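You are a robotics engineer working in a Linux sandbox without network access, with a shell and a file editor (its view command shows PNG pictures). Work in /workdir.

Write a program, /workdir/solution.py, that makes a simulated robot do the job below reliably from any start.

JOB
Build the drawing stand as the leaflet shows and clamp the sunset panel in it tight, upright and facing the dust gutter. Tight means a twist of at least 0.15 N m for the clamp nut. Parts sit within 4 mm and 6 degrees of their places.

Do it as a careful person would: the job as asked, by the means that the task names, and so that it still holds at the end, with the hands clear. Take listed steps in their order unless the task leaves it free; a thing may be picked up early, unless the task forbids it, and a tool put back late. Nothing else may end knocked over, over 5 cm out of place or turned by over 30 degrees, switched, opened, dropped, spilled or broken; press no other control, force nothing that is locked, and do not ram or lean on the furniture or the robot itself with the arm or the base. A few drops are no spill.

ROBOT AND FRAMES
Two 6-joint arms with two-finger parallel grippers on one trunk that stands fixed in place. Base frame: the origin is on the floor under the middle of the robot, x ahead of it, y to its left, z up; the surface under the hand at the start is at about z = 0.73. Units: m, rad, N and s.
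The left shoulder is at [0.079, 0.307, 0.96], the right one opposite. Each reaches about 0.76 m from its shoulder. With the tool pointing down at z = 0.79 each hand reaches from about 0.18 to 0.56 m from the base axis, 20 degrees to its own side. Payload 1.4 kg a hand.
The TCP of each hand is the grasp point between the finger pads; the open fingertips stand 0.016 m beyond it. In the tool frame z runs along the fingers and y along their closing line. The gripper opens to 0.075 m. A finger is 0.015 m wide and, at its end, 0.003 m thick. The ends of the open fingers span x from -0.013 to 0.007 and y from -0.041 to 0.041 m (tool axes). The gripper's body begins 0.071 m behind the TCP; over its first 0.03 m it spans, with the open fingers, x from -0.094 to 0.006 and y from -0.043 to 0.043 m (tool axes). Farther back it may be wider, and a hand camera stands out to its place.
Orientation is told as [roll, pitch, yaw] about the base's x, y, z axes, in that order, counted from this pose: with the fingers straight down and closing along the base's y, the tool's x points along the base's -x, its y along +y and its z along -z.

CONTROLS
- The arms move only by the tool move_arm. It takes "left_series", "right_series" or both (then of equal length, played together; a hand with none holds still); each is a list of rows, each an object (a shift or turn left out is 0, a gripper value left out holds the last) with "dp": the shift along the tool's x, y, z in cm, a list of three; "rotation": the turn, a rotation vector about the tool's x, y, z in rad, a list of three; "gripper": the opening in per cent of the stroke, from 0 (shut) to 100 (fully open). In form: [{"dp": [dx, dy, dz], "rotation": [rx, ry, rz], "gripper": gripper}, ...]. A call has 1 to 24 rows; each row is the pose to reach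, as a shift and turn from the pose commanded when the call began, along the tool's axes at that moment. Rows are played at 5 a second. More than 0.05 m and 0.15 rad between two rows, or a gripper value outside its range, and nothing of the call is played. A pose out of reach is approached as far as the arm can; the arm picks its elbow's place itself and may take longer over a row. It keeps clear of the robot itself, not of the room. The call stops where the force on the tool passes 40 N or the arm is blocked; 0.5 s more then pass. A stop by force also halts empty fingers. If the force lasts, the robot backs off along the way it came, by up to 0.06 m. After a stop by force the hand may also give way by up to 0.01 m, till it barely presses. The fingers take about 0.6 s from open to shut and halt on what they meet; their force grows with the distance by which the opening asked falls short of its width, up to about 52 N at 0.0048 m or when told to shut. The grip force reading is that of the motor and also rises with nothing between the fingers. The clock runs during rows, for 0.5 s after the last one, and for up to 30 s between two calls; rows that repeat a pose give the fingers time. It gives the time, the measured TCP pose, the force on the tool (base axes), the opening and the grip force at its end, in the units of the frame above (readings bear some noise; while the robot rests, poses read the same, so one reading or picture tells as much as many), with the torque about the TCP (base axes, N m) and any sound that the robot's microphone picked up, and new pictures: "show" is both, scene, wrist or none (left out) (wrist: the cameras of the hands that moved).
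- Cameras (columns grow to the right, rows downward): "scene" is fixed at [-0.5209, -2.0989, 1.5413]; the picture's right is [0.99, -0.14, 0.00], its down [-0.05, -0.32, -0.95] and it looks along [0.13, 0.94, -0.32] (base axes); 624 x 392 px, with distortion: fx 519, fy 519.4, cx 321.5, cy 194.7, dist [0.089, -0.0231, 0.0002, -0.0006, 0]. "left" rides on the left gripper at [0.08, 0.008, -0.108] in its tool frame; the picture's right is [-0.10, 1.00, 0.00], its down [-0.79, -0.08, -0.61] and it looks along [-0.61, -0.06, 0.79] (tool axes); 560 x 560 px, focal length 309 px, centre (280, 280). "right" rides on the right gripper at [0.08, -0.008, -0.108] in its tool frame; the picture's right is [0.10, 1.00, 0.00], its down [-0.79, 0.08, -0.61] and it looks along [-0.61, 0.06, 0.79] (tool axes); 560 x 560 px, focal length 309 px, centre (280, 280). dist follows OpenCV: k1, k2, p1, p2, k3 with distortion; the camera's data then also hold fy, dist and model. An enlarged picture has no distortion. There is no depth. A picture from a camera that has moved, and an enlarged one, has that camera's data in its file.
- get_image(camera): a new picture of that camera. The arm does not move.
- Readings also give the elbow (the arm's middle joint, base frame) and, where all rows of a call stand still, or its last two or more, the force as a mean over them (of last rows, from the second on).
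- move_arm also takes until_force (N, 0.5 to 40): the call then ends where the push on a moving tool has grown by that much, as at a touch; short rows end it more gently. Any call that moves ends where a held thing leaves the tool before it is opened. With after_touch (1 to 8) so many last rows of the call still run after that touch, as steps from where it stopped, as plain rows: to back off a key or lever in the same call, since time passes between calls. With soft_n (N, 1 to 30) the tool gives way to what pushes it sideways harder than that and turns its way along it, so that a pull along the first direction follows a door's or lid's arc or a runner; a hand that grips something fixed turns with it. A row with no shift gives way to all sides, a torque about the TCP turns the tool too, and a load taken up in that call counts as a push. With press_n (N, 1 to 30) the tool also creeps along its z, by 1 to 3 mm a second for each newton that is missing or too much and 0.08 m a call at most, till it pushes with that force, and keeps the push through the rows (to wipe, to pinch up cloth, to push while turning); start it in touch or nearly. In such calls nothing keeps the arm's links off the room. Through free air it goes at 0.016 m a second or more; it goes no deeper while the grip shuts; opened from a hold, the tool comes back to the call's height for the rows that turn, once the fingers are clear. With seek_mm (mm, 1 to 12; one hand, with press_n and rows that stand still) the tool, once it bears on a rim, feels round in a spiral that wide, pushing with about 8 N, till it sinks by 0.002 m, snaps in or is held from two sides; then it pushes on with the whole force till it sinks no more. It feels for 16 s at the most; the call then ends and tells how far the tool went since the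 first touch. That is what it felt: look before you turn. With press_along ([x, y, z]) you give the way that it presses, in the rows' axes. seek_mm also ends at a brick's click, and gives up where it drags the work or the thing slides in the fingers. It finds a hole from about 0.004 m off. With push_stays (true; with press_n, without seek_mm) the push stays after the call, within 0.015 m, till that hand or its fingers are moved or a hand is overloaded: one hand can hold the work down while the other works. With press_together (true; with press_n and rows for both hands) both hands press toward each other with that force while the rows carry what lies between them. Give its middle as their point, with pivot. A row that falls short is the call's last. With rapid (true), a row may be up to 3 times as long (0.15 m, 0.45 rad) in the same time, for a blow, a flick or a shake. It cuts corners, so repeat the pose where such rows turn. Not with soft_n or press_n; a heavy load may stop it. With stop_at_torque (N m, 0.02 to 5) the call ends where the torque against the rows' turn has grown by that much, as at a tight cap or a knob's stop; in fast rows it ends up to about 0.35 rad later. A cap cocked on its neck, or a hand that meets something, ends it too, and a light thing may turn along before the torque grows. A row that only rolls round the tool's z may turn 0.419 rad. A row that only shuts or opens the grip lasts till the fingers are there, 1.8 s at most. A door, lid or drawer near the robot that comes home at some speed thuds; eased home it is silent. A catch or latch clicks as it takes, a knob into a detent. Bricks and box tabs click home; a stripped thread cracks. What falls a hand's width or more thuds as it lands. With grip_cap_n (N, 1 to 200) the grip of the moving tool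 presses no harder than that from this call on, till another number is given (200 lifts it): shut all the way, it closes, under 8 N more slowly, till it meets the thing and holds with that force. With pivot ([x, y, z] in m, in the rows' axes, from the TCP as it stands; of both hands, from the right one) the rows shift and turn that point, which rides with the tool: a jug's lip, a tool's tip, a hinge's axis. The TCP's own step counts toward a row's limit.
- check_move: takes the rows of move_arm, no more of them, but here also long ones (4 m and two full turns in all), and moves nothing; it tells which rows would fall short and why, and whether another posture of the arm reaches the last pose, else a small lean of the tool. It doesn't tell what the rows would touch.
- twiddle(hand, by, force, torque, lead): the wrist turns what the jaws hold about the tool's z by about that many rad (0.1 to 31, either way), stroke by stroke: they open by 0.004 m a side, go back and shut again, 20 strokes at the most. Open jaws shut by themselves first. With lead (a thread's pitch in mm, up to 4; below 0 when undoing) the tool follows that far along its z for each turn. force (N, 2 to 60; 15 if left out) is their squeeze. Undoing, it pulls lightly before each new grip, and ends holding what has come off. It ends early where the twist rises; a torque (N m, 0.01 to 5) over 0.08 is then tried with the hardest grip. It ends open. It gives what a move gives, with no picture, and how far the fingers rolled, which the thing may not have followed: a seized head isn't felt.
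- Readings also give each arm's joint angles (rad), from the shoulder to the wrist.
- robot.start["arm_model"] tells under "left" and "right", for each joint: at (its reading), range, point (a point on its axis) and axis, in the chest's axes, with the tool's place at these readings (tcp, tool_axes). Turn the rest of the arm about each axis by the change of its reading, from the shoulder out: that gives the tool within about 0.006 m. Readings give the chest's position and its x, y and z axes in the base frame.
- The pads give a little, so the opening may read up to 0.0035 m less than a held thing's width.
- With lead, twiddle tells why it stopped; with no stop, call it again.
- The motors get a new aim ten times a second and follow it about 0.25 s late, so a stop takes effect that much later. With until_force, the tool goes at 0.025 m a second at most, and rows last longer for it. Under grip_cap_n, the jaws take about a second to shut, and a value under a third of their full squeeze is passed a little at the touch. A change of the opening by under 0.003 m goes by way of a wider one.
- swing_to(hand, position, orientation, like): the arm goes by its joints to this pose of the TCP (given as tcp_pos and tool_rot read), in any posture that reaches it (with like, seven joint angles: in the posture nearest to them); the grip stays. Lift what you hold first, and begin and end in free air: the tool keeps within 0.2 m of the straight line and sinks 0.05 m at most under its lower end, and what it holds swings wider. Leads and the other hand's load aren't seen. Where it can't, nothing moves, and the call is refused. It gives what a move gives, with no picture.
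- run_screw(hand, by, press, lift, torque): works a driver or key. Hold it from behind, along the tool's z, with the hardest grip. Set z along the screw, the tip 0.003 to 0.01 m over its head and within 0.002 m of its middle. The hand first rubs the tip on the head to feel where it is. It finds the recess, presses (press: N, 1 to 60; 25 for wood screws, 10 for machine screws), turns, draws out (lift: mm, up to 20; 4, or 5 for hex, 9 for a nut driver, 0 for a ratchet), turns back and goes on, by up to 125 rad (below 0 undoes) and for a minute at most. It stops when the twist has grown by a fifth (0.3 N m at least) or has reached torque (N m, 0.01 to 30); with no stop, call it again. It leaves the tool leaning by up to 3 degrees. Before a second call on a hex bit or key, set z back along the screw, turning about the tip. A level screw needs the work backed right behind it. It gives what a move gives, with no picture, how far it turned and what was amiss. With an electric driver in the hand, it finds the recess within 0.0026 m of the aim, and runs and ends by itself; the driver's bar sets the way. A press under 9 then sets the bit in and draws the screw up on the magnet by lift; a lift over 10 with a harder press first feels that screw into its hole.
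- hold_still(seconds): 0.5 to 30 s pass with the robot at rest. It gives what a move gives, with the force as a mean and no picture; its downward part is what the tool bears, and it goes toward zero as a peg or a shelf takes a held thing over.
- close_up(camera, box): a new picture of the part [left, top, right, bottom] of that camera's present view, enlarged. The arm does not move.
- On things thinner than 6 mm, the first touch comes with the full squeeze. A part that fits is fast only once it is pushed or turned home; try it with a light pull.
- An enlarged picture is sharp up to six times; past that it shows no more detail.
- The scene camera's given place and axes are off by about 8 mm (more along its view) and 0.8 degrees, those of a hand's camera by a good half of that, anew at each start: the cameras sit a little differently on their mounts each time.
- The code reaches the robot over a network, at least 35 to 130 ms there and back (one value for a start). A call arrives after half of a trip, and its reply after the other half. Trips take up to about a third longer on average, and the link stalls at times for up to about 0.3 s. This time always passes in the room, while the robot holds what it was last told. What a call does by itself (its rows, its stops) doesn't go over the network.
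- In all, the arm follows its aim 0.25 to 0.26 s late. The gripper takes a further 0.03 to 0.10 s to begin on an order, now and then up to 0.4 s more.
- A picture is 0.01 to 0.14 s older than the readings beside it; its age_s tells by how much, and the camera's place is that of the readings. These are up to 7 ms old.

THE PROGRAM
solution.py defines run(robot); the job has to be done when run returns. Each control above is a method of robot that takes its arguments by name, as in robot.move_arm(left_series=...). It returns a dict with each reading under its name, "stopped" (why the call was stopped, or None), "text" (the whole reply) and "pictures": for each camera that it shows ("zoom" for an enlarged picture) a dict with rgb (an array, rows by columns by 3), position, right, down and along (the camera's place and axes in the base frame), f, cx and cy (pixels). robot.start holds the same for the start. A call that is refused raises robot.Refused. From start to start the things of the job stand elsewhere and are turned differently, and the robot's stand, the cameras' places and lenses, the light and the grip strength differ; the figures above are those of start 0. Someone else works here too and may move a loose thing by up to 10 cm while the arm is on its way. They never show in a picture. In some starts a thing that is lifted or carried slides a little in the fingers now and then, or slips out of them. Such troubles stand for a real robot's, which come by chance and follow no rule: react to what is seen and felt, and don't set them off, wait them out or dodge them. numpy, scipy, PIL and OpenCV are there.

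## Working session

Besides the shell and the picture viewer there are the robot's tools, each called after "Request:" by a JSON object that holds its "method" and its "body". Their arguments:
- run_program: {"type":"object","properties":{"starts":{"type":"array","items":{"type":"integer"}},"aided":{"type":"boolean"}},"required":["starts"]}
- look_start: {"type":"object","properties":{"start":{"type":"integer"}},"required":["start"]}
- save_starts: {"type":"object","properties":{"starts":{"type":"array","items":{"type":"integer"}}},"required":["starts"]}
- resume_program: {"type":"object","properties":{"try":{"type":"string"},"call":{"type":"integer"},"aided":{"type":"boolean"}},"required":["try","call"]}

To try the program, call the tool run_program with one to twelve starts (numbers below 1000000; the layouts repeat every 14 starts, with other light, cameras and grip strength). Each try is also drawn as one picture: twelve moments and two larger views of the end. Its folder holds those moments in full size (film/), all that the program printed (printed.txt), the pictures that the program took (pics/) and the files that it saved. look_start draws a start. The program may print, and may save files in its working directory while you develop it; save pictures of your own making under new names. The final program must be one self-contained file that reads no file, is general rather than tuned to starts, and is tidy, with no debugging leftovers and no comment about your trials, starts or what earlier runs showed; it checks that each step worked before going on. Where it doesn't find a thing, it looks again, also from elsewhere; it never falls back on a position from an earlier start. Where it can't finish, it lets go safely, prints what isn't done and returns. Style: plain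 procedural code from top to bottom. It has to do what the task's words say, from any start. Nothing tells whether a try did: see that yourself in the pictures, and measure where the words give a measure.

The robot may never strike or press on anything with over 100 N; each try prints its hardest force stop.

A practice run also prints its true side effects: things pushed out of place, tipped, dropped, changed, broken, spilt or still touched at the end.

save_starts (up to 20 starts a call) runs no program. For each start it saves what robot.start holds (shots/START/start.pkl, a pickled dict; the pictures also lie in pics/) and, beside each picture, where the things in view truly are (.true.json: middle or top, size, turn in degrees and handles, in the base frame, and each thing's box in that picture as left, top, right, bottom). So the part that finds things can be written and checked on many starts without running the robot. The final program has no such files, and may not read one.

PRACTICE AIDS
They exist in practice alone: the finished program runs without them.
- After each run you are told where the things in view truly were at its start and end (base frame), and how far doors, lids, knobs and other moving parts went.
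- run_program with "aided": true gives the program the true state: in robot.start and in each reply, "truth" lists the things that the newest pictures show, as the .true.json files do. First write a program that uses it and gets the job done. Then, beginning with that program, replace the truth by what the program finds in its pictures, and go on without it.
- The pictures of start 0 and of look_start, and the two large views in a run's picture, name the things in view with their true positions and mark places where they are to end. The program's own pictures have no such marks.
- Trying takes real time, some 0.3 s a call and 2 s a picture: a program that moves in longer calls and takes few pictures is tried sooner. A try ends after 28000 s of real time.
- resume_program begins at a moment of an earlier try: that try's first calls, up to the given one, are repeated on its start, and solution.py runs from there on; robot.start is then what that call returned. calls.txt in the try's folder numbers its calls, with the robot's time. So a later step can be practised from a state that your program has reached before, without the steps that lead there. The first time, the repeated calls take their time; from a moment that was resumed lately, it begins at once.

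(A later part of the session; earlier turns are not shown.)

```bash
cd /workdir && cat src/p5_motion.py src/p6_look.py
```

```text
# ---------------------------------------------------------------- keeping clear

PLATFORM = np.array([[[-0.2, 0.185], [-0.42, 0.42], [0.83, 0.89]]])
TABLE = np.array([[[-1, 2], [-2, 2], [0, TABLE_Z]]])
# In the drawing board's frame: the leaflet that stands on it, and the other kit with its leaflet beside it.
NEIGHBOURS = np.array([[-340, 100, 278 + 24 * k, 480, 0, 80 + 66 * k] for k in range(4)]
                      + [[-1200, -425, 20, 400, 0, 55], [-1200, -590, 0, 400, 0, 170], [-1200, -430, 260, 480, 0, 280]]
                      ).reshape(-1, 3, 2) * MM
# Balls (x, y, z, radius) that cover the links, by link.
ARM_BALLS = {1: np.array([[0, 0, z, 45] for z in (70, 140, 210, 264)]) * MM,
             2: np.array([[x, 0, min(x, 60), 40] for x in (50, 100, 150, 200, 245)]) * MM,
             3: np.array([[37, 0, 30, 36], [74, 0, 0, 36], [74, 0, 60, 40]]) * MM,
             6: np.array([[-44, 0, z, 33] for z in (-100, -130, -160, -185)]
                         + [[x, y, -76, 17] for x in (-79, -56, -32, -9) for y in (-44, -15, 15, 44)]
                         + [[x, 0, -119, 15] for x in (0, 30, 60)] + [[87, y, -119, 19] for y in (-8, 8)]) * MM}
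FINGER_BALLS = np.array([[x, thick / 2, min(z, 14.5), thick / 2] for z, back, thick in zip(FINGER_Z, FINGER_BACK, FINGER_THICK)
                         for x in np.linspace(back + thick / 2, 7 - thick / 2, 3)]) * MM
ARMS_GAP = 0.015


def finger_balls(width):
    finger = FINGER_BALLS + [0, width / 2, 0, 0]
    return np.r_[finger, finger * [1, -1, 1, 1]]


def thing_balls(thing):
    """Points all through a thing, as balls without size."""
    axes = [np.linspace(low, high, int((high - low) / 0.03) + 2) for low, high in thing.shape.bounds]
    return np.array(list(itertools.product(*axes, [0.0])))


def moved_balls(T, balls):
    middles = apply(T, balls[:, :3])
    return np.concatenate([middles, np.broadcast_to(balls[:, 3:], middles.shape[:-1] + (1,))], -1)


def arm_balls(hand, angles, width, load=None):
    frames = chain(hand.root, angles)
    parts = [moved_balls(frames[link], balls) for link, balls in ARM_BALLS.items()]
    parts.append(moved_balls(frames[6], finger_balls(width)))
    if load:
        parts.append(moved_balls(frames[6] @ load.pose, thing_balls(load)))
    return np.concatenate(parts, -2)


def box_distance(points, boxes):
    beyond = abs(points[..., None, :] - boxes.mean(2)) - np.ptp(boxes, axis=2) / 2
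    return (norm(np.maximum(beyond, 0), axis=-1) + np.minimum(beyond.max(-1), 0)).min(-1)


def gap_to(balls, solids):
    """The least distance of each set of balls from solids (poses with boxes); beyond 5 cm it is only a bound."""
    least = np.ones(balls.shape[:-2])
    for T, boxes in solids:
        points = (balls[..., :3] - T[:3, 3]) @ T[:3, :3]
        gap = box_distance(points, np.c_[boxes[:, :, 0].min(0), boxes[:, :, 1].max(0)][None]) - balls[..., 3]
        near = gap < 0.05
        if len(boxes) > 1 and near.any():
            gap[near] = box_distance(points[near], boxes) - balls[..., 3][near]
        least = np.minimum(least, gap.min(-1))
    return least


def gap_between(balls, others):
    apart = norm(balls[..., :, None, :3] - others[..., None, :, :3], axis=-1)
    return (apart - balls[..., :, None, 3] - others[..., None, :, 3]).min((-1, -2))


def held_by(w, hand):
    return next((thing for thing in known(w) if thing.carrier is hand), None)


def solids(w, without=()):
    """All that stands still, but for the things with these names."""
    found = [(np.eye(4), PLATFORM), (np.eye(4), TABLE)]
    found += [(place_of(t), t.shape.boxes) for t in known(w) if not is_hand(t.carrier) and t.name not in without]
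    if w.things["board"].pose is not None:
        found.append((place_of(w.things["board"]), NEIGHBOURS))
    return found


def clearance(w, hand, joints):
    """How far the arm, with what it holds, keeps from everything at each row of joint readings."""
    other = other_hand(w, hand)
    balls = arm_balls(hand, true_angles(hand, joints), hand.width, held_by(w, hand))
    others = arm_balls(other, true_angles(other, other.joints), other.width, held_by(w, other))
    return np.minimum(gap_to(balls, solids(w)), gap_between(balls, others) - ARMS_GAP)


JOINT_LEVER = np.array([0.45, 0.45, 0.4, 0.25, 0.2, 0.13])


def free_route(w, hand, goal, gap):
    """Postures, from the present one to the goal, between which the joints can turn evenly and keep the gap; or None."""
    ends = np.array([hand.joints, goal])
    end_gaps = clearance(w, hand, ends) - 0.002
    tools = true_chain(hand, ends)[6]
    raised = [shift(z=up) @ T @ shift(z=-back) for T in tools for up in (0, 0.04, 0.09, 0.15, 0.21) for back in (0, 0.06, 0.12)]
    raised, room = joints_for(hand, np.array(raised))
    near = np.repeat(raised, 3, 0) + w.random.normal(size=(3 * len(raised), 6)) * 0.15
    far = ends[0] + w.random.random((90, 1)) * (ends[1] - ends[0]) + w.random.normal([0, -0.3, -0.2, 0, 0, 0], 0.4, (90, 6))
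    spare = np.r_[raised[room > 0], np.clip(np.r_[near, far], JOINT_LOW + 0.15, JOINT_HIGH - 0.15)]
    nodes = np.r_[ends, spare[clearance(w, hand, spare) > min(gap, *end_gaps)]]
    length = norm((nodes[:, None] - nodes) * JOINT_LEVER, axis=2)
    too_high = (true_chain(hand, nodes)[6][:, 2, 3] - tools[:, 2, 3].max()).clip(0) * bool(held_by(w, hand))
    cost, passed = length + 0.05 + 1.5 * (too_high[:, None] + too_high), set()

    def blocked(way):
        from_ends = norm((way[:, None] - ends) * JOINT_LEVER, axis=2)
        return (clearance(w, hand, way) < np.minimum(gap, (end_gaps + 0.05 * from_ends).min(1))).any()

    for _ in range(400):
        before = dijkstra(cost, indices=1, return_predecessors=True)[1]
        if before[0] < 0:
            break
        route = [0]
        while route[-1] != 1:
            route.append(before[route[-1]])
        for i, j in zip(route, route[1:]):
            way = np.linspace(nodes[i], nodes[j], int(length[i, j] / 0.012) + 4)
            if (i, j) not in passed and (blocked(way[2::5]) or blocked(way)):
                cost[[i, j]] *= 1.02
                cost[:, [i, j]] *= 1.02
                cost[i, j] = cost[j, i] = 0
                break
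            passed.add((i, j))
        else:
            return nodes[route]
    return None


# ---------------------------------------------------------------- moving

STROKE = 0.075
STIFFNESS = np.array([300, 300, 250, 14, 14, 11])
SHAKE = np.outer([1, -0.85, 0.7, -0.55, 0.4, -0.2, 0], [3, 5, -6, 14, -14, 12]) * 1e-3


def take_reading(w, reading):
    w.reading = reading
    for hand in w.hands:
        note_joints(w, hand, solve_chain(hand.shoulder, read_pose(reading, hand.name))[0])
        hand.width = reading[hand.name + "_grip_width"]


def check_holds(w):
    for hand in w.hands:
        thing = held_by(w, hand)
        if thing and hand.width < 0.0015:
            fall = corners(thing)[:, 2].min() - TABLE_Z
            assume(w, thing, None, shift(z=-fall) @ place_of(thing), NUDGED)
            thing.trust = -FULL_TRUST
            raise Failed(f"the {thing.name} slipped out of the fingers")


def aimed_joints(hand):
    return solve_chain(hand.shoulder, hand.aim)[0]


def aimed_pose(hand):
    """Where the tool would truly be if nothing held it back."""
    return true_chain(hand, aimed_joints(hand))[6]


def play(w, moves, opening=None, **options):
    """Play rows of joint readings, given as (hand, rows) pairs of equal length. Tells why it stopped, or None."""
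    for first in range(0, len(moves[0][1]), 24):
        series, aims = {}, {}
        for hand, rows in moves:
            aims[hand.name] = chain(hand.shoulder, np.array(rows[first:first + 24]))[6]
            grip = {} if opening is None else {"gripper": float(np.clip(100 * opening / STROKE, 0, 100))}
            series[hand.name + "_series"] = [{"dp": (100 * x[:3]).tolist(), "rotation": x[3:].tolist(), **grip}
                                             for x in untwist(inv(hand.aim) @ aims[hand.name])]
        take_reading(w, w.robot.move_arm(**series, **options))
        for hand, _ in moves:
            hand.aim = read_pose(w.reading, hand.name) if w.reading["stopped"] else aims[hand.name][-1]
        if w.reading["stopped"]:
            break
    check_holds(w)
    return w.reading["stopped"]


def evenly(hand, postures, pace):
    """Rows through these postures, starting at the present aim, with the tool moving `pace` metres a row at most."""
    rows = [aimed_joints(hand)]
    for goal in postures:
        fine = chain(hand.shoulder, np.linspace(rows[-1], goal, 9))[6]
        steps = untwist(inv(fine[:-1]) @ fine[1:])
        longest = 8 * max(norm(steps[:, :3], axis=1).max(), norm(steps[:, 3:], axis=1).max() / 3)
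        rows += list(np.linspace(rows[-1], goal, int(longest / pace) + 2)[1:])
    return rows[1:]


def go_through(w, hand, postures, pace, exactly=False, opening=None):
    """Move through free air. To end exactly, a dying shake frees the joints from their friction."""
    rows = evenly(hand, postures, pace)
    stopped = play(w, [(hand, rows + list(rows[-1] + SHAKE if exactly else []))], opening)
    off = untwist(inv(hand.aim) @ read_pose(w.reading, hand.name))
    if exactly or norm(off[:3]) > 0.004 or norm(off[3:]) > 0.025:
        hand.aim = hand.aim @ twist(off * (0.6 if norm(off[:3]) < 0.002 else 1))
    if stopped or norm(off[:3]) > 0.02 or norm(off[3:]) > 0.1:
        raise Failed(f"the {hand.name} arm did not get there ({stopped or 'it fell short'})")


def travel(w, hand, joints, opening=None):
    """Go to a posture by a way that touches nothing."""
    if norm((joints - hand.joints) * JOINT_LEVER) > 0.003:
        routes = (free_route(w, hand, joints, gap) for gap in (0.015, 0.01, 0.005))
        route = next((route for route in routes if route is not None), None)
        if route is None:
            raise Failed(f"the {hand.name} arm has no free way")
        go_through(w, hand, route[1:], 0.03 if held_by(w, hand) else 0.043)
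    if opening is not None and abs(opening - hand.width) > 0.002:
        set_grip(w, hand, opening)


def postures_for(hand, poses):
    joints, room = joints_for(hand, np.array(poses))
    if room.min() < -0.02:
        raise Failed(f"a pose is out of the {hand.name} arm's reach")
    return joints


def straight(A, B):
    step = untwist(inv(A) @ B)
    return between(A, B, int(max(norm(step[:3]) / 0.02, norm(step[3:]) / 0.1)) + 1)


def glide(w, hand, T, pace=0.02, exactly=False, opening=None):
    """Take the tool straight to the pose T."""
    go_through(w, hand, postures_for(hand, straight(tool_pose(hand), T)), pace, exactly, opening)


def settle(w, hand, T, points, tolerance):
    """Correct the tool by its readings until these points (tool frame) are where they would be with it at T."""
    for _ in range(10):
        miss = (apply(tool_pose(hand), points) - apply(T, points)) * [1, 1, 0.6]
        if norm(miss, axis=1).max() < tolerance:
            break
        glide(w, hand, T, 0.008, True)
        tolerance *= 1.08


def press_through(w, hand, rows, **options):
    """Play rows whether or not something holds the tool back. A tremor keeps the joints free."""
    tremor = 0.6 * SHAKE[0] * (-1) ** np.arange(len(rows))[:, None]
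    tremor[-1] = 0
    return play(w, [(hand, rows + tremor)], **options)


def bearing(hand, poses, point, forces):
    """Rows that hold the tool at these poses while a point of it (tool frame) bears on something with these forces."""
    rows = postures_for(hand, poses)
    frames = true_chain(hand, rows)
    at = frames[6][:, :3, :3] @ point + frames[6][:, :3, 3]
    torques = [(F[:, :3, axis] * np.cross(at - F[:, :3, 3], forces)).sum(1) for F, axis in zip(frames, JOINT_AXES)]
    return rows + np.transpose(torques) / STIFFNESS


def set_grip(w, hand, opening, **options):
    play(w, [(hand, [aimed_joints(hand)])], opening, **options)


def park(w, hand):
    travel(w, hand, np.array([0.35 * hand.side, -0.35, 0.2, 1.25, 0, 0]), None if held_by(w, hand) else STROKE)


# ---------------------------------------------------------------- looking

def take_view(w, hand, zoom_on=None):
    """A new picture, enlarged round the given points of the room if they fill only a small part of it."""
    picture = None
    if zoom_on is not None:
        lens = w.robot.start["pictures"][hand.name]
        size, seen = len(lens["rgb"]), apply(inv(camera_pose(hand)), zoom_on)
        uv = lens["f"] * seen[:, :2] / np.maximum(seen[:, 2:], 0.01) + [lens["cx"], lens["cy"]]
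        side = int(max(np.ptp(uv, axis=0).max() + 50, 160))
        if side < 0.8 * size:
            left, top = np.clip((uv.min(0) + uv.max(0) - side) / 2, 0, size - side).astype(int).tolist()
            picture = w.robot.close_up(camera=hand.name, box=[left, top, left + side, top + side])["pictures"]["zoom"]
    picture = picture or w.robot.get_image(camera=hand.name)["pictures"][hand.name]
    note_joints(w, hand, solve_chain(hand.shoulder, picture_pose(picture) @ inv(hand.given_mount))[0])
    return new_view(w, hand, picture)


def loosen(w, thing, scale=1.0):
    """Allow for the thing having slid in the fingers, or having been pushed where it stands."""
    if is_hand(thing.carrier):
        add_doubt(w, thing, scale * np.array([0.006, 0.0015, 0.006, 0.03, 0.15, 0.03]), tool_pose(thing.carrier))
    else:
        add_doubt(w, thing, scale * np.array([0.01, 0.01, 0.002, 0.02, 0.02, 0.08]))


def witness(thing, fit, par=0.42):
    """How much one fit speaks for the thing being there, or against it."""
    return (fit.merit - par) * min(2 * fit.count / len(thing.shape.edges), 1)


def follow_things(w, view, wanted=()):
    """Fit all known things in a view, the surest first. Gives the fits, with `good` set on those learnt from.

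    A wanted thing that does not fit well is searched for farther from where it should be.
    """
    def sureness(thing):
        points = visible_edges(view, thing.shape, as_seen(w, view.hand, thing)[0], [])[0]
        return len(points) / (1e-6 + w.cov.diagonal()[thing.at:thing.at + 6] @ [1, 1, 1, 0.01, 0.01, 0.01]) ** 0.25

    fits = {}
    for thing in sorted(known(w), key=sureness, reverse=True):
        fit = fit_thing(w, view, thing)
        if fit and fit.count >= 25:
            if thing.name in wanted and (fit.share < 0.65 or fit.support < 0.4 or fit.surprise > 25):
                cov = w.cov.copy()
                loosen(w, thing)
                wider = fit_thing(w, view, thing)
                if wider and wider.share > 0.55 and wider.merit > fit.merit + 0.03:
                    fit = wider
                else:
                    w.cov = cov
            fits[thing.name] = fit
            thing.trust = np.clip(thing.trust + witness(thing, fit, 0.22 if thing.kind == "gutter" else 0.36), -FULL_TRUST, FULL_TRUST)
            fit.good = fit.share > 0.55 and fit.support > 0.25 and fit.surprise < (35 if thing.name in wanted else 18)
            if fit.good:
                learn(w, fit.G, fit.change, fit.information)
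    return fits


def look(w, hand, thing, *also, zoom_on=None):
    """Take a picture and learn from it, above all about these things. Tells whether it showed the first."""
    fits = follow_things(w, take_view(w, hand, zoom_on), [wanted.name for wanted in (thing, *also)])
    return thing.name in fits and fits[thing.name].good


def corners(thing, T=None):
    return apply(place_of(thing) if T is None else T, np.array(list(itertools.product(*thing.shape.bounds))))


def middle(thing):
    return corners(thing).mean(0)


def doubt_left(w, hand, joints, spot, things):
    """How unsure the things' places near a spot would still be after a picture from this posture."""
    lens, present = w.robot.start["pictures"][hand.name], hand.joints
    view = SimpleNamespace(f=lens["f"], centre=np.array([lens["cx"], lens["cy"]]), size=len(lens["rgb"]))
    hand.joints, variance = joints, 0
    for thing in things:
        T, information = inv(camera_pose(hand)) @ place_of(thing), np.diag(np.repeat([0.003, 0.01], 3) ** -2.0)
        points, along = visible_edges(view, thing.shape, T, sight_blockers(w, hand, thing))
        if len(points) >= 35:
            J = edge_jacobian(view, T, points, edge_normals(view, T, points, along)[1])
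            J = np.sqrt(edge_weights(J, along))[:, None] * J @ adjoint(inv(place_of(thing)) @ frame(spot))
            information += J.T @ J
        variance += inv(information).diagonal()[:3].sum()
    hand.joints = present
    return math.sqrt(variance)


def go_to_see(w, hand, spot, things):
    """Bring a camera to where it sees the things near a spot well. Tells whether there was such a place."""
    side, rise, roll, distance, dip = w.random.uniform([-PI, 0.1, -1.3, 0.16, 0.1], [PI, 1.45, 1.3, 0.34, 0.5], (6000, 5)).T
    cameras = frame(spot) @ turn(Z, side) @ turn(X, PI / 2 + rise) @ turn(Z, roll) @ shift(z=-distance)
    tools = cameras @ turn(X, -dip) @ inv(hand.mount)
    joints = joints_for(hand, tools[reach(hand, tools)[2] > 0.08][:600])[0]
    joints = joints[clearance(w, hand, joints) > 0.03][:50]
    for posture in sorted(joints, key=lambda posture: doubt_left(w, hand, posture, spot, things))[:3]:
        try:
            travel(w, hand, posture)
            return True
        except Failed:
            continue
    return False
```

```bash
cd /workdir && cat src/p7_grasp.py; sed -n '/^329 STEP/,/^335/p' runs/042_start20/dev.txt | cut -c1-250; sed -n '/^360 STEP/,/^364/p' runs/042_start20/dev.txt | cut -c1-250; cat dev/ov.py
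```

```text
# ---------------------------------------------------------------- taking things and putting them down

def grips_at(point, closing, width, depths, cost=0.0):
    """Tool poses in a thing's frame that pinch it at a point (mm), closing along a level direction, from all round."""
    about, depth, flip = (v.ravel() for v in np.meshgrid(np.radians(np.arange(0, 360, 5)), depths, (0, PI)))
    tools = frame(np.array(point) * MM) @ turn(Z, closing + flip) @ turn(Y, about) @ DOWN @ shift(z=(depth - 16) * MM)
    return [SimpleNamespace(tool=T, width=width * MM, cost=cost + 0.06 * (max(depths) - d)) for T, d in zip(tools, depth)]


def grip_table(grips, upright=0.6):
    """Grips as arrays. `upright` is the cost of a radian between the fingers and the thing's own downward direction."""
    tools = np.array([g.tool for g in grips])
    return SimpleNamespace(tools=tools, widths=np.array([g.width for g in grips]),
                           costs=np.array([g.cost for g in grips]) + upright * np.arccos(np.clip(-tools[:, 2, 2], -1, 1)))


GRIPS = {
    "post": grip_table([g for s in (-1, 1) for g in grips_at((0, 0, 85 * s), PI / 2, 18, (6, 7), 1.2)
                        + [g for z in (64, 45, 25) for g in grips_at((0, 0, z * s), PI / 2, 26, (5, 7), z / 200)]], 0),
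    "ledge": grip_table([g for x in (0, -15, 15, -30, 30, -44, 44) for g in grips_at((x, 0, 16), 0, 36, (5, 10), abs(x) / 100)]),
    "gutter": grip_table([g for x in (0, -25, 25, -55, 55) for g in grips_at((x, 0, 14), 0, 34, (4, 7), abs(x) / 60)]),
    "rail": grip_table([g for x in (0, -20, 20, -40, 40) for g in grips_at((x, 0, 14), 0, 22, (5, 10), abs(x) / 60)]
                       + [g for a in range(6) for g in grips_at((0, 0, 38), a * PI / 6, 5, (5, 10), 3)]),
    "panel": grip_table([g for x in (-80, 80) for z in (55, 70, 85, 100) for g in grips_at((x, 0, z), 0, 6, (5, 8))], 0),
    "clamp": grip_table([g for y in (0, -12, 12) for g in grips_at((0, y, 17), PI / 2, 50, (6, 10), abs(y) / 40)]
                        + [g for x in (0, -12, 12) for g in grips_at((x, 0, 15), 0, 53, (6, 10), abs(x) / 40)]),
    "nut": grip_table([g for a in range(12) for g in grips_at((0, 0, 9), a * PI / 12, 27, (4, 6))]),
}
# The hand may come at a light thing askew (about the vertical, and leaning sideways): it turns as the fingers shut.
SKEWS = np.array(list(itertools.product((0, -0.15, 0.15, -0.3, 0.3, -0.45, 0.45), (0, -0.15, 0.15, -0.3, 0.3))))
PANEL_SKEWS = np.array([(s * swivel, 0) for swivel in np.arange(0, 0.66, 0.05) for s in (-1, 1)])
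LET_GO = {"gutter": 0.007, "panel": -0.0025}
IN_HAND = [0.002, 0.001, 0.002, 0.02, 0.04, 0.02]
NUDGED = [0.002, 0.002, 0.0002, 0.002, 0.002, 0.015]
JUST_PUT = [0.003, 0.003, 0.001, 0.01, 0.01, 0.03]


def backed_off(tools, distance):
    """The same tool poses, drawn back between straight up and along the fingers."""
    way = [0, 0, 1] - tools[..., :3, 2] - tools[..., 2:3, 1] * tools[..., :3, 1]
    return frame(distance * way / norm(way, axis=-1, keepdims=True).clip(0.1)) @ tools


def reach_cost(hand, *stages):
    """The cost of nearing a joint's limit, for tool poses given stage by stage; infinite where out of reach."""
    room = np.min([reach(hand, tools)[2] for tools in stages], 0)
    return np.where(room > 0.02, 6 * np.maximum(0.15 - room, 0), np.inf)


def touch_cost(w, hand, costs, openings, without, *stages):
    """Add to finite costs that of coming near anything with the open hand; infinite where it would touch."""
    costs, around = costs.copy(), solids(w, without)
    fingers = len(finger_balls(0))
    for tools, opening in itertools.product(stages, np.unique(openings)):
        chosen = np.isfinite(costs) & (openings == opening)
        if chosen.any():
            balls = arm_balls(hand, reach(hand, tools[chosen])[0], min(opening, STROKE))
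            arm_gap, finger_gap = gap_to(balls[:, :-fingers], around), gap_to(balls[:, -fingers:], around)
            costs[chosen] += np.where(np.minimum(arm_gap, finger_gap) > 0.0012, (130 * np.maximum(0.012 - arm_gap, 0)) ** 2, np.inf)
    return costs


def ways_to_take(w, hand, thing, T, chosen, skews):
    """For each chosen grip on a thing at T: the least cost of taking it so, the tool pose, and the opening.

    Grips like those that were tried before cost a little more.
    """
    grips = GRIPS[thing.kind]
    square = T @ grips.tools[chosen]
    own_costs = grips.costs[chosen].copy()
    for tried in (grips.tools[grip] for name, grip in thing.grips_tried if name == hand.name):
        own_costs += 0.3 * np.exp(-norm(untwist(inv(tried) @ grips.tools[chosen]) / np.repeat([0.03, 0.4], 3), axis=1) ** 2)
    ways = SimpleNamespace(costs=np.full(len(square), np.inf), tools=square.copy(), openings=np.zeros(len(square)))
    for swivel, lean in skews:
        if 4 * abs(swivel) + 6 * abs(lean) > ways.costs.min(initial=np.inf) + 0.7:
            continue
        tips = frame((square @ shift(z=0.01))[:, :3, 3])
        tools = shift(z=0.02 * abs(lean)) @ tips @ turn(Z, swivel) @ inv(tips) @ square
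        tools = tools @ shift(z=0.01) @ turn(X, lean) @ shift(z=-0.01)
        effort = own_costs + 4 * abs(swivel) + 6 * abs(lean) + reach_cost(hand, tools, backed_off(tools, 0.05))
        for play_room, extra in ((0.024, 0), (0.012, 0.5)):
            openings = grips.widths[chosen] * (1 + swivel ** 2) + play_room + 0.02 * abs(swivel)
            costs = np.where((effort + extra < ways.costs) & (tools[:, 2, 2] < 0), effort + extra, np.inf)
            costs = touch_cost(w, hand, costs, openings, (), tools, backed_off(tools, 0.02), backed_off(tools, 0.05))
            better = costs < ways.costs
            ways.costs[better], ways.tools[better], ways.openings[better] = costs[better], tools[better], openings[better]
    return ways


def cost_to_put(w, hand, thing, T, chosen, height):
    """The cost, for each chosen grip, of lowering a thing to T from this height and letting go.

    It is better if the hand's own camera has the thing's foot in view, and not from straight above.
    """
    grips = GRIPS[thing.kind]
    tools = T @ grips.tools[chosen]
    stages = tools, shift(z=height) @ tools, backed_off(tools, 0.03)
    cameras = tools @ hand.mount
    sight = [*T[:2, 3], corners(thing, T)[:, 2].min()] - cameras[:, :3, 3]
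    sight /= norm(sight, axis=1)[:, None]
    blind = ((sight * cameras[:, :3, 2]).sum(1) < 0.79) | (sight[:, 2] < -0.95)
    openings = grips.widths[chosen] + LET_GO.get(thing.kind, 0.012)
    return touch_cost(w, hand, reach_cost(hand, *stages) + 0.4 * blind, openings, [thing.name], *stages)


def outline_gap(thing, poses, T, bounds):
    """How far, seen from above, a thing at each of these poses stays from a box at T."""
    ours = corners(thing, poses)[..., :2]
    theirs = apply(T, np.array(list(itertools.product(*bounds))))[:, :2]
    axes = np.concatenate([poses[:, :2, :3], np.broadcast_to(T[:2, :3], (len(poses), 2, 3))], 2) + 1e-9
    axes = axes / norm(axes, axis=1, keepdims=True)
    a, b = ours @ axes, theirs @ axes
    return np.maximum(a.min(1) - b.max(1), b.min(1) - a.max(1)).max(1)


def free_room(w, thing, poses):
    """How far, seen from above, a thing at each of these poses stays from all other things."""
    around = [(place_of(t), t.shape.bounds) for t in known(w) if t is not thing and t.kind != "board"]
    around += [(place_of(w.things["board"]), box) for box in NEIGHBOURS]
    return np.min([outline_gap(thing, poses, *other) for other in around], 0)


def resting_places(w, thing):
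    """Where a thing can lie flat on the table or the board, clear of the others and of the site. The panel rests in its block."""
    board, base = w.things["board"], w.things["base"]
    if thing.kind == "panel":
        return slots(w)
    x, y, yaw = (v.ravel() for v in np.meshgrid(np.arange(0.25, 0.54, 0.035), np.arange(-0.54, 0.5, 0.045), np.arange(12) * PI / 6))
    poses = shift(x, y, TABLE_Z) @ turn(Z, yaw) @ RESTING.get(thing.kind, np.eye(4))
    on_board = apply(inv(place_of(board)), corners(thing, poses))
    on_board = ((abs(on_board[..., 0]) < 0.36) & (on_board[..., 1] > 0.01)).all(1)
    poses[on_board, 2, 3] += BOARD_Z - TABLE_Z
    flat = on_board | (outline_gap(thing, poses, place_of(board), board.shape.bounds) > 0.012)
    room = np.minimum(free_room(w, thing, poses), outline_gap(thing, poses, building_site(w), base.shape.bounds) - 0.01)
    return poses[flat & (room > 0.025)]


def best_move(takes, put_costs, chosen, goal):
    """The cheapest pairing of taking and putting, given both for each hand."""
    moves = []
    for (hand, ways), costs, indices in zip(takes, put_costs, chosen):
        if len(indices):
            k = np.argmin(ways.costs[indices] + costs)
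            grip = indices[k]
            moves.append(SimpleNamespace(hand=hand, grip=grip, tool=ways.tools[grip], opening=ways.openings[grip],
                                         cost=ways.costs[grip] + costs[k], goal=goal))
    return min(moves, key=lambda move: move.cost, default=SimpleNamespace(cost=np.inf))


def plan_move(w, thing, goal=None, height=0.03):
    """How to bring a thing to a goal: at once (`final`) or by way of a resting place.

    Without a goal, the thing is only put out of the way. The rail may be fetched by its stud, but not fitted so.
    """
    grips = GRIPS[thing.kind]
    skews = PANEL_SKEWS if thing.kind == "panel" else SKEWS
    takes = [(hand, ways_to_take(w, hand, thing, place_of(thing), slice(None), skews)) for hand in w.hands]
    takeable = [np.flatnonzero(np.isfinite(ways.costs)) for _, ways in takes]
    best, final_costs = SimpleNamespace(cost=np.inf), np.full((2, len(grips.costs)), np.inf)
    fitting = np.flatnonzero(grips.widths > grips.widths.max() / 2)
    for symmetry in [] if goal is None else SYMMETRIES[thing.kind]:
        costs = [cost_to_put(w, hand, thing, goal @ symmetry, fitting, height) for hand in w.hands]
        final_costs[:, fitting] = np.minimum(final_costs[:, fitting], costs)
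        best = min(best, best_move(takes, costs, [fitting] * 2, goal @ symmetry), key=lambda move: move.cost)
    best.final = True
    if best.cost < (np.inf if thing.kind == "panel" else 2.5):
        return best
    if thing.kind == "panel":
        raise Failed("no hand can bring the panel from where it is to the stand")
    places = resting_places(w, thing)
    takeable = [indices[np.argsort(ways.costs[indices])[:40]] for indices, (_, ways) in zip(takeable, takes)]
    onward = [np.argsort(costs + grips.costs)[:min(30, np.isfinite(costs).sum())] for costs in final_costs]

    def rough(choices, costs):
        by_hand = [reach_cost(hand, places[:, None] @ grips.tools[k[::3]]) + c[k[::3]]
                   for hand, k, c in zip(w.hands, choices, costs)]
        return np.concatenate(by_hand, 1).min(1, initial=20)

    distance = norm(places[:, :2, 3] - (place_of(thing) if goal is None else goal)[:2, 3], axis=1)
    guess = distance + 2 * rough(takeable, [ways.costs for _, ways in takes]) + rough(onward, final_costs + grips.costs)
    for k in np.argsort(guess + w.random.random(len(guess)) * 0.3)[:25]:
        costs = [cost_to_put(w, hand, thing, places[k], indices, 0.04) for hand, indices in zip(w.hands, takeable)]
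        move = best_move(takes, costs, takeable, places[k])
        later = [ways_to_take(w, hand, thing, places[k], indices, SKEWS[:1]).costs + costs[indices]
                 for hand, indices, costs in zip(w.hands, onward, final_costs)]
        move.cost, move.final = move.cost + 1.5 + distance[k] + np.concatenate(later).min(initial=20), False
        best = min(best, move, key=lambda m: m.cost)
    if not np.isfinite(best.cost):
        raise Failed(f"no hand can take the {thing.name} where it lies")
    return best


def drawn_into_reach(hand, T, grip):
    """The posture that grips the panel squarely once its side edge has been drawn round as little as is needed."""
    hinge = frame((T @ shift(-grip[0, 3]))[:3, 3])
    tools = hinge @ turn(Z, 0.6 * PANEL_SKEWS[:, 0]) @ inv(hinge) @ T @ grip
    costs = reach_cost(hand, tools, shift(z=0.035) @ tools) + 10 * abs(PANEL_SKEWS[:, 0])
    if not np.isfinite(costs.min()):
        raise Failed("the panel is too far away")
    return postures_for(hand, tools[costs.argmin()])


def take(w, thing, move):
    """Close a hand on a thing as planned, looking on the way, and lift it."""
    hand, grips = move.hand, GRIPS[thing.kind]
    aim = inv(place_of(thing)) @ move.tool
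    park(w, other_hand(w, hand))
    travel(w, hand, postures_for(hand, backed_off(move.tool, 0.05)), STROKE)
    for distance in (0.02, 0):
        add_doubt(w, thing, NUDGED)
        if not look(w, hand, thing):
            raise Failed(f"the {thing.name} is not where it was")
        glide(w, hand, backed_off(place_of(thing) @ aim, distance), 0.008, distance == 0, move.opening)
    if thing.kind == "panel":
        go_through(w, hand, [drawn_into_reach(hand, place_of(thing), grips.tools[move.grip])], 0.004, True, 0.022)
    set_grip(w, hand, 0)
    if abs(hand.width - grips.widths[move.grip] + 0.001) > 0.004:
        glide(w, hand, backed_off(tool_pose(hand), 0.04), 0.005, opening=move.opening)
        raise Failed(f"the fingers missed the {thing.name}")
    assume(w, thing, hand, tool_pose(hand) @ inv(grips.tools[move.grip]), IN_HAND, tool_pose(hand))
    thing.grips_tried.append((hand.name, move.grip))
    glide(w, hand, shift(z=0.035) @ tool_pose(hand) if thing.kind == "panel" else backed_off(tool_pose(hand), 0.05), 0.01)
    if not look(w, hand, thing):
        loosen(w, thing, 0.5)


def let_go(w, thing, carrier, T, doubt, back=0.04):
    hand = thing.carrier
    assume(w, thing, carrier, T, doubt)
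    set_grip(w, hand, hand.width + max(LET_GO.get(thing.kind, 0.012), 0) + 0.001)
    glide(w, hand, backed_off(tool_pose(hand), back), 0.01)


def put_down(w, thing, goal):
    hand = thing.carrier
    travel(w, hand, postures_for(hand, shift(z=0.035) @ goal @ inv(thing.pose)))
    look(w, hand, thing)
    glide(w, hand, shift(z=0.001) @ goal @ inv(thing.pose), 0.006)
    let_go(w, thing, None, goal, JUST_PUT)
    look(w, hand, thing)


def put_aside(w, thing):
    """Lay a held thing on the nearest free place that its grip allows."""
    hand, places = thing.carrier, resting_places(w, thing)
    costs = reach_cost(hand, places @ inv(thing.pose)) + norm(places[:, :3, 3] - middle(thing), axis=1)
    for place in places[np.argsort(costs)[:60]]:
        if np.isfinite(cost_to_put(w, hand, thing, place, [thing.grips_tried[-1][1]], 0.04)[0]):
            put_down(w, thing, place)
            return
    raise Failed(f"there is no place to lay the {thing.name} down")


329 STEP ['panel']
329 TAKE panel right [ 84.    0.   61.9   0.  523.6   0. ] skew 0.30 cost 1.2 True
330  mv l15 p[ 277.2  382.8 1069.2] F[-0.5 -0.1 -2. ] M[0.01, -0.01, 0.01] w75.1 g0   
331  mv r24 p[ 542.5 -426.7  907.5] F[-5.3  2.9 -1. ] M[0.02, 0.02, 0.03] w34.0 g0   
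332  mv r8 p[ 562.6 -384.5  849.8] F[ 5.  -3.1 -0.4] M[0.0, 0.04, 0.0] w34.0 g0   
333  mv r1 p[ 562.  -383.9  848.3] F[ 3.8 -1.6  0.5] M[0.01, 0.02, -0.02] w74.7 g0   
334 LOOK r f309 block 95,89/1/63
334 PRINT Trouble: the panel is not where it was
334    at attempt > next_move > next_move > add_part > take > take
335  mv r20 p[ 280.3 -381.8 1070.8] F[ 0.7 -0.4  1.2] M[0.04, 0.02, 0.0] w74.7 g0   
360 STEP ['panel']
360 TAKE panel right [ 84.    0.   61.9   0.  523.6   0. ] skew 0.30 cost 1.3 True
361  mv l1 p[ 276.2  382.  1068.7] F[-0.7  0.1 -0.2] M[0.03, 0.04, 0.0] w75.1 g0   
362  mv r16 p[ 563.5 -396.2  858.7] F[-4.1  2.   1.4] M[-0.03, 0.01, 0.0] w74.7 g0   
363 LOOK r f309 block 91,88/3/57 nut 88,84/0/27
363 PRINT Trouble: the panel is not where it was
363    at attempt > next_move > next_move > add_part > take > take
364  mv r16 p[ 280.  -378.9 1069.4] F[ 1.3 -0.5  2. ] M[0.04, -0.01, -0.04] w74.7 g0   
# ov.py RUN n1 n2 ... [-c cols] [-s size] [-raw]: overlays of pictures
from common import *
from PIL import Image
exec(open('/workdir/dev/harness.py').read().split('def overlay')[1].split('def dump')[0].join(['def overlay','']))
def load(run,n,after=True):
    d=glob.glob('/workdir/runs/%s*'%run)[0]
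    b,a,h,p=pickle.load(open(d+'/ov/%03d.pkl'%n,'rb'));w=SimpleNamespace(**pickle.loads(a if after else b))
    for t in w.things.values(): t.shape=SHAPES[t.name]
    w.robot=SimpleNamespace(start={'pictures':{k:dict(f=309,cx=280,cy=280,rgb=np.zeros((560,560,3))) for k in('left','right')}})
    fs=[f for f in glob.glob(d+'/pics/*.json') if np.allclose(json.load(open(f)).get('position',0),p['position'],atol=2e-4) and abs(json.load(open(f))['f']-p['f'])<.2]
    p['rgb']=np.array(Image.open([f for f in sorted(fs) if np.array(Image.open(f.replace('.json','.png')).convert('RGB'))[::40,::40].sum()==p.get('sum')][0].replace('.json','.png')).convert('RGB'))
    return w,new_view(w,w.hands[h=='right'],p)
if __name__=='__main__':
    a=sys.argv[2:];o={'-c':2,'-s':800}
    raw='-raw' in a
    if raw:a.remove('-raw')
    for k in o:
        if k in a: i=a.index(k);o[k]=int(a[i+1]);del a[i:i+2]
    ims=[]
    for n in a:
        w,v=load(sys.argv[1],int(n));im=cv2.resize(v.picture['rgb'],None,fx=2,fy=2,interpolation=cv2.INTER_CUBIC) if raw else overlay(w,v)
        cv2.putText(im,n,(10,40),0,1.3,(255,0,0),3);ims.append(im)
    mont(ims,o['-c'],'/workdir/tmp/a.png',o['-s'])
```

```bash
cd /workdir/dev && OMP_NUM_THREADS=1 python ov.py 042_start20 334 197 -s 600; sed -n '/^189 STEP/,/^205/p' ../runs/042_start20/dev.txt | cut -c1-250
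```

```text
189 STEP ['gutter']
189 TAKE gutter left [   5.1   -0.    24.9  680.    -0.  3067.1] skew 0.00 cost 0.8 True
190  mv r3 p[ 276.1 -378.  1070.1] F[ 0.8 -1.2  1.8] M[0.02, 0.06, 0.02] w74.4 g0   
191  mv l9 p[286.5 182.3 810.5] F[-0.1  0.5  1.1] M[0.01, 0.01, -0.03] w74.7 g0   
192 LOOK l f309 board 97,91/2/48 gutter 71,58/1/80
193  mv l6 p[287.5 191.2 772.5] F[-1.9 -0.7  2.1] M[-0.01, 0.01, 0.02] w57.7 g0   
194 LOOK l f309 !clamp 53,29/1/26 board 96,85/0/30 gutter 76,68/2/91
195  mv l10 p[289.1 198.  752.4] F[-0.2 -1.2  0.4] M[-0.02, 0.03, 0.03] w57.7 g0   
196  mv l1 p[289.3 198.6 752.3] F[ 0.5 -0.8  0. ] M[-0.02, 0.0, -0.02] w33.3 g56   
197  mv l6 p[288.2 187.2 799. ] F[-0.3  0.5 -2.4] M[-0.02, -0.07, 0.03] w33.3 g56   
198 LOOK l f309 clamp 84,77/1/83 board 97,82/0/38 gutter 75,64/2/88
198 in hand [-1.2 -1.2 -0.5 -3.4  0.4 -4.4]
198 PRINT Trouble: the left arm has no free way
198    at attempt > next_move > next_move > add_part > fit_part > bring_over_seat > travel
199  mv l24 p[380.3 247.6 864.1] F[ 0.8 -1.5 -1.2] M[0.03, 0.03, 0.04] w33.3 g56   
200  mv l12 p[290.5 229.5 791.3] F[-0.6 -0.7 -0.5] M[-0.02, 0.01, 0.03] w33.3 g56   
201 LOOK l f309 base 72,62/1/36 board 100,87/0/52 gutter 75,64/1/88
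202  mv l6 p[287.4 222.8 757.4] F[0.  0.5 1.6] M[0.02, 0.02, -0.02] w33.3 g56   
203  mv l1 p[286.1 222.8 757.2] F[0.6 0.8 0. ] M[0.01, 0.04, -0.01] w41.4 g0   
204  mv l6 p[284.6 229.8 795.2] F[ 0.3 -0.6 -1.6] M[0.0, -0.01, 0.02] w41.4 g0   
205 LOOK l f309 base 76,69/0/60 board 100,87/1/53 ledge 78,67/0/28 gutter 84,82/4/79Traceback (most recent call last):
  File "/workdir/dev/ov.py", line 21, in <module>
    w,v=load(sys.argv[1],int(n));im=cv2.resize(v.picture['rgb'],None,fx=2,fy=2,interpolation=cv2.INTER_CUBIC) if raw else overlay(w,v)
        ~~~~^^^^^^^^^^^^^^^^^^^^
  File "/workdir/dev/ov.py", line 7, in load
    b,a,h,p=pickle.load(open(d+'/ov/%03d.pkl'%n,'rb'));w=SimpleNamespace(**pickle.loads(a if after else b))
                        ~~~~^^^^^^^^^^^^^^^^^^^^^^^^^
FileNotFoundError: [Errno 2] No such file or directory: '/workdir/runs/042_start20/ov/197.pkl'
```

```bash
cd /workdir && cat src/p4_edges.py
```

```text
# ---------------------------------------------------------------- following things by their edges

DIRECTIONS = 12
EDGE_NOISE = 0.3
SHAPE_NOISE = 0.0002
INDEPENDENT_EDGES = 40


def new_view(w, hand, picture):
    """Gradients and edge pixels of a picture and, for each direction, the distance (quarter pixels) to such an edge."""
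    light = cv2.GaussianBlur((picture["rgb"].astype(np.float32) / 255) ** 2.2, (0, 0), 0.7)
    gx, gy = (cv2.Scharr(351 * (light + 0.004) ** 0.227, -1, k, 1 - k) / 2 for k in (1, 0))
    edge = cv2.Canny(gx.astype(np.int16), gy.astype(np.int16), 40, 70, L2gradient=True) > 0
    angle = np.arctan2(*(cv2.blur(product.sum(2), (3, 3)) for product in (2 * gx * gy, gx * gx - gy * gy))) / 2
    distance = []
    for k in range(DIRECTIONS):
        alike = edge & (abs((angle * DIRECTIONS / PI - k + DIRECTIONS / 2) % DIRECTIONS - DIRECTIONS / 2) < 1.2)
        distance.append(np.minimum(4 * cv2.distanceTransform((~alike).astype(np.uint8), cv2.DIST_L2, 3), 255))
    pixels = np.argwhere(edge)[:, ::-1]
    return SimpleNamespace(hand=hand, postures=[h.joints for h in w.hands], picture=picture, f=picture["f"], size=len(light),
                           centre=np.array([picture["cx"], picture["cy"]]) - 0.5, distance=np.array(distance, np.uint8),
                           edge_pixels=np.stack([pixels, pixels + np.c_[-np.sin(angle[edge]), np.cos(angle[edge])]], 1),
                           gradients=[cv2.Scharr(light, -1, k, 1 - k) / 32 for k in (1, 0)],
                           gain=80 * (cv2.GaussianBlur(light, (0, 0), 1.5) + 0.004) ** -0.773,
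                           tint=np.median(tints(picture["rgb"][::8, ::8]), (0, 1)))


def tints(rgb):
    """The logarithms of red and of green over blue."""
    return np.log((rgb[..., :2] + 4.0) / (rgb[..., 2:] + 4.0))


def sector_of(normals):
    return np.rint(np.arctan2(normals[..., 1], normals[..., 0]) * DIRECTIONS / PI).astype(int) % DIRECTIONS


def project(view, points):
    return view.f * points[..., :2] / np.maximum(points[..., 2:], 0.01) + view.centre


def pixel_of(view, uv):
    """Rows and columns for picture points, kept inside the picture."""
    uv = np.clip(uv + 0.5, 0, view.size - 1).astype(int)
    return uv[..., 1], uv[..., 0]


def hidden_by(points, T, boxes, margin):
    """Which points (camera frame) lie behind the boxes of a thing at T (camera frame)."""
    eye = inv(T)[:3, 3]
    rays = (points @ T[:3, :3])[:, None] + 1e-12
    t0, t1 = (boxes[:, :, 0] - margin - eye) / rays, (boxes[:, :, 1] + margin - eye) / rays
    enter, leave = np.minimum(t0, t1).max(2), np.maximum(t0, t1).min(2)
    end = 1 - 3 * max(margin, 0) / norm(points, axis=1)[:, None]
    return ((enter < leave) & (enter < end) & (leave > 0)).any(1)


def sight_blockers(w, hand, item):
    """Everything but the item that may hide it from the hand's camera, as poses with boxes."""
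    to_camera = inv(camera_pose(hand))
    blockers = [(to_camera @ place_of(t), t.shape.boxes) for t in known(w) if t is not item]
    blockers += [(to_camera @ tool_pose(h), gripper_boxes(h.width)) for h in w.hands]
    return blockers + [(to_camera, PLATFORM)]


def in_sight(view, points, blockers):
    uv = project(view, points)
    seen = (points[:, 2] > 0.03) & (uv > 4).all(1) & (uv < view.size - 5).all(1)
    for T, boxes in blockers:
        seen[seen] = ~hidden_by(points[seen], T, boxes, 0.0007)
    return seen


def visible_edges(view, form, T, blockers):
    """Points and weighted directions (the thing's frame) of the edge samples in sight with the thing at T."""
    points, along, radius = form.edges[:, :3], form.edges[:, 3:6], form.edges[:, 6:7]
    rays = points - inv(T)[:3, 3]
    across = np.cross(rays / norm(rays, axis=1)[:, None], along)
    points = points + radius * across / (norm(across, axis=1)[:, None] + 1e-9)
    seen = in_sight(view, apply(T, points), blockers) & (norm(across, axis=1) > 0.25)
    seen[seen] = ~hidden_by(apply(T, points[seen]), T, form.boxes, -0.0001)
    return points[seen], (along * form.edges[:, 7:])[seen]


def edge_normals(view, T, points, along):
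    uv = project(view, apply(T, points))
    step = project(view, apply(T, points + 1e-4 * along)) - uv
    return uv, step[..., ::-1] * [-1, 1] / (norm(step, axis=-1)[..., None] + 1e-12)


def find_edges(view, uv, normals, radius):
    """How far along each normal the likeliest edge lies, and how clear it is (0 to 1)."""
    steps, tangents = np.arange(-radius - 1, radius + 1.1, 0.5), normals[:, ::-1] * [1, -1]
    across, along, gain = 0, 0, view.gain[pixel_of(view, uv)][:, None] / 3
    for side in (-1.2, 0, 1.2):
        at = ((uv + side * tangents)[:, None] + steps[:, None] * normals[:, None]).astype(np.float32)
        gx, gy = (cv2.remap(g, at, None, cv2.INTER_CUBIC) * gain for g in view.gradients)
        across = across + gx * normals[:, None, :1] + gy * normals[:, None, 1:]
        along = along + gx * tangents[:, None, :1] + gy * tangents[:, None, 1:]
    across, along = norm(across, axis=2), norm(along, axis=2)[:, 1:-1]
    before, peak, after, steps = across[:, :-2], across[:, 1:-1], across[:, 2:], steps[1:-1]
    merit = (peak >= before) * (peak > after) * (peak > 2.5) * (peak > 2 * along) * np.sqrt(peak)
    merit = merit * np.exp(-0.5 * (steps / (0.6 * radius)) ** 2)
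    best = np.arange(len(uv)), merit.argmax(1)
    before, peak, after = before[best], peak[best], after[best]
    fine = np.clip(0.25 * (before - after) / (before - 2 * peak + after - 1e-9), -0.5, 0.5)
    return steps[best[1]] + fine, (merit[best] > 0) * peak / (peak + 6)


def edge_jacobian(view, T, points, normals):
    seen = apply(T, points)
    depth = seen[:, 2:]
    pull = view.f / depth * np.c_[normals, -(normals * seen[:, :2]).sum(1)[:, None] / depth] @ T[:3, :3]
    return np.c_[pull, np.cross(points, pull)]


def edge_weights(J, along):
    """The information in each sample: the picture and the shape both err, and neighbouring samples err alike."""
    noise = EDGE_NOISE ** 2 + (SHAPE_NOISE * norm(J[:, :3], axis=1)) ** 2
    return norm(along, axis=1) * min(0.5, INDEPENDENT_EDGES / len(J)) / noise


def refine_pose(view, form, expected, spread, change, blockers):
    """Pull a shape onto the nearest edges, starting at `expected` changed by a twist."""
    prior = inv(spread)
    for k, radius in enumerate((4, 3, 2, 2)):
        T = expected @ twist(change)
        if k % 2 == 0:
            points, along = visible_edges(view, form, T, blockers)
        if len(points) < 15:
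            return None
        uv, normals = edge_normals(view, T, points, along)
        offset, clarity = find_edges(view, uv, normals, radius)
        found = uv + offset[:, None] * normals
        for _ in range(3):
            miss = ((found - project(view, apply(T, points))) * normals).sum(1)
            J = edge_jacobian(view, T, points, normals)
            off = miss / np.hypot(1, 2 * SHAPE_NOISE * norm(J[:, :3], axis=1))
            weight = clarity / (1 + (off / (0.3 * radius)) ** 2) ** 2 * edge_weights(J, along)
            information = J.T @ (J * weight[:, None])
            T = T @ twist(np.linalg.solve(information + prior, J.T @ (weight * miss) - prior @ change))
            change = untwist(inv(expected) @ T)
    match = (np.sqrt(clarity) * np.exp(-0.5 * (off / 0.7) ** 2)).mean()
    surprise, met = change @ prior @ change, (abs(off) < 0.9) & (clarity > 0)
    crossing = (abs(along) < 0.7) * norm(along, axis=1)[:, None]
    return SimpleNamespace(change=change, information=information, count=len(points), surprise=surprise, share=met.mean(),
                           support=((met @ crossing + 2) / (crossing.sum(0) + 3)).min(), merit=match - 0.004 * surprise)


def likely_changes(w, view, points, along, expected, spread):
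    """A few twists, within the spread, that bring edge samples near to edges: a swarm that narrows step by step."""
    pick = w.random.permutation(len(points))[:90]
    points, along = points[pick], along[pick]
    root = np.linalg.cholesky(spread)
    effect = edge_jacobian(view, expected, points, edge_normals(view, expected, points, along)[1]) @ root
    _, pixels, axes = np.linalg.svd(effect / math.sqrt(len(points)), full_matrices=False)
    root, blur = root @ axes.T, pixels[0] / 2
    swarm = w.random.normal(size=(int(np.clip(120 * pixels[1], 200, 2500)), 6)) * 1.3
    while blur > 0.5:
        uv, normals = edge_normals(view, expected @ twist(swarm @ root.T), points, along)
        distance = view.distance[(sector_of(normals), *pixel_of(view, uv))] / 4
        merit = (1 / (1 + (distance / max(blur, 1.2)) ** 2)).mean(1) - 0.003 * (swarm ** 2).sum(1)
        ranked, leaders = swarm[np.argsort(-merit)], []
        while len(ranked) and len(leaders) < 16:
            leaders.append(ranked[0])
            ranked = ranked[norm((ranked - ranked[0]) * pixels, axis=1) > max(0.7 * blur, 1.5)]
        blur *= 0.62
        if blur <= 0.5:
            return list(np.array(leaders[:3]) @ root.T)
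        parents = np.array(leaders)[(len(leaders) * w.random.random(min(len(swarm), 900)) ** 2).astype(int)]
        swarm = np.r_[leaders, parents + w.random.normal(size=parents.shape) * np.minimum(0.6, blur / pixels)]
    return []


def fit_shape(w, view, form, expected, spread, blockers):
    """The best fit of a shape that is expected at a pose in the camera with this covariance, or None."""
    points, along = visible_edges(view, form, expected, blockers)
    if len(points) < 15:
        return None
    starts = [np.zeros(6)] + likely_changes(w, view, points, along, expected, spread)
    fits = [refine_pose(view, form, expected, spread, change, blockers) for change in starts]
    return max((fit for fit in fits if fit), key=lambda fit: fit.merit, default=None)


def fit_thing(w, view, thing):
    expected, G = as_seen(w, view.hand, thing)
    fit = fit_shape(w, view, thing.shape, expected, G @ w.cov @ G.T, sight_blockers(w, view.hand, thing))
    if fit:
        fit.G = G
    return fit


def follow_fingers(w, view):
    """Learn from the fingers' outline how the camera sits on the hand. Tells whether it was clear."""
    expected, G = as_seen(w, view.hand, view.hand)
    form = SimpleNamespace(edges=finger_edges(view.hand.width), boxes=np.zeros((0, 3, 2)))
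    fit = fit_shape(w, view, form, expected, G @ w.cov @ G.T, [])
    if fit is None or fit.share < 0.6:
        return False
    learn(w, G, fit.change, fit.information)
    return True
```

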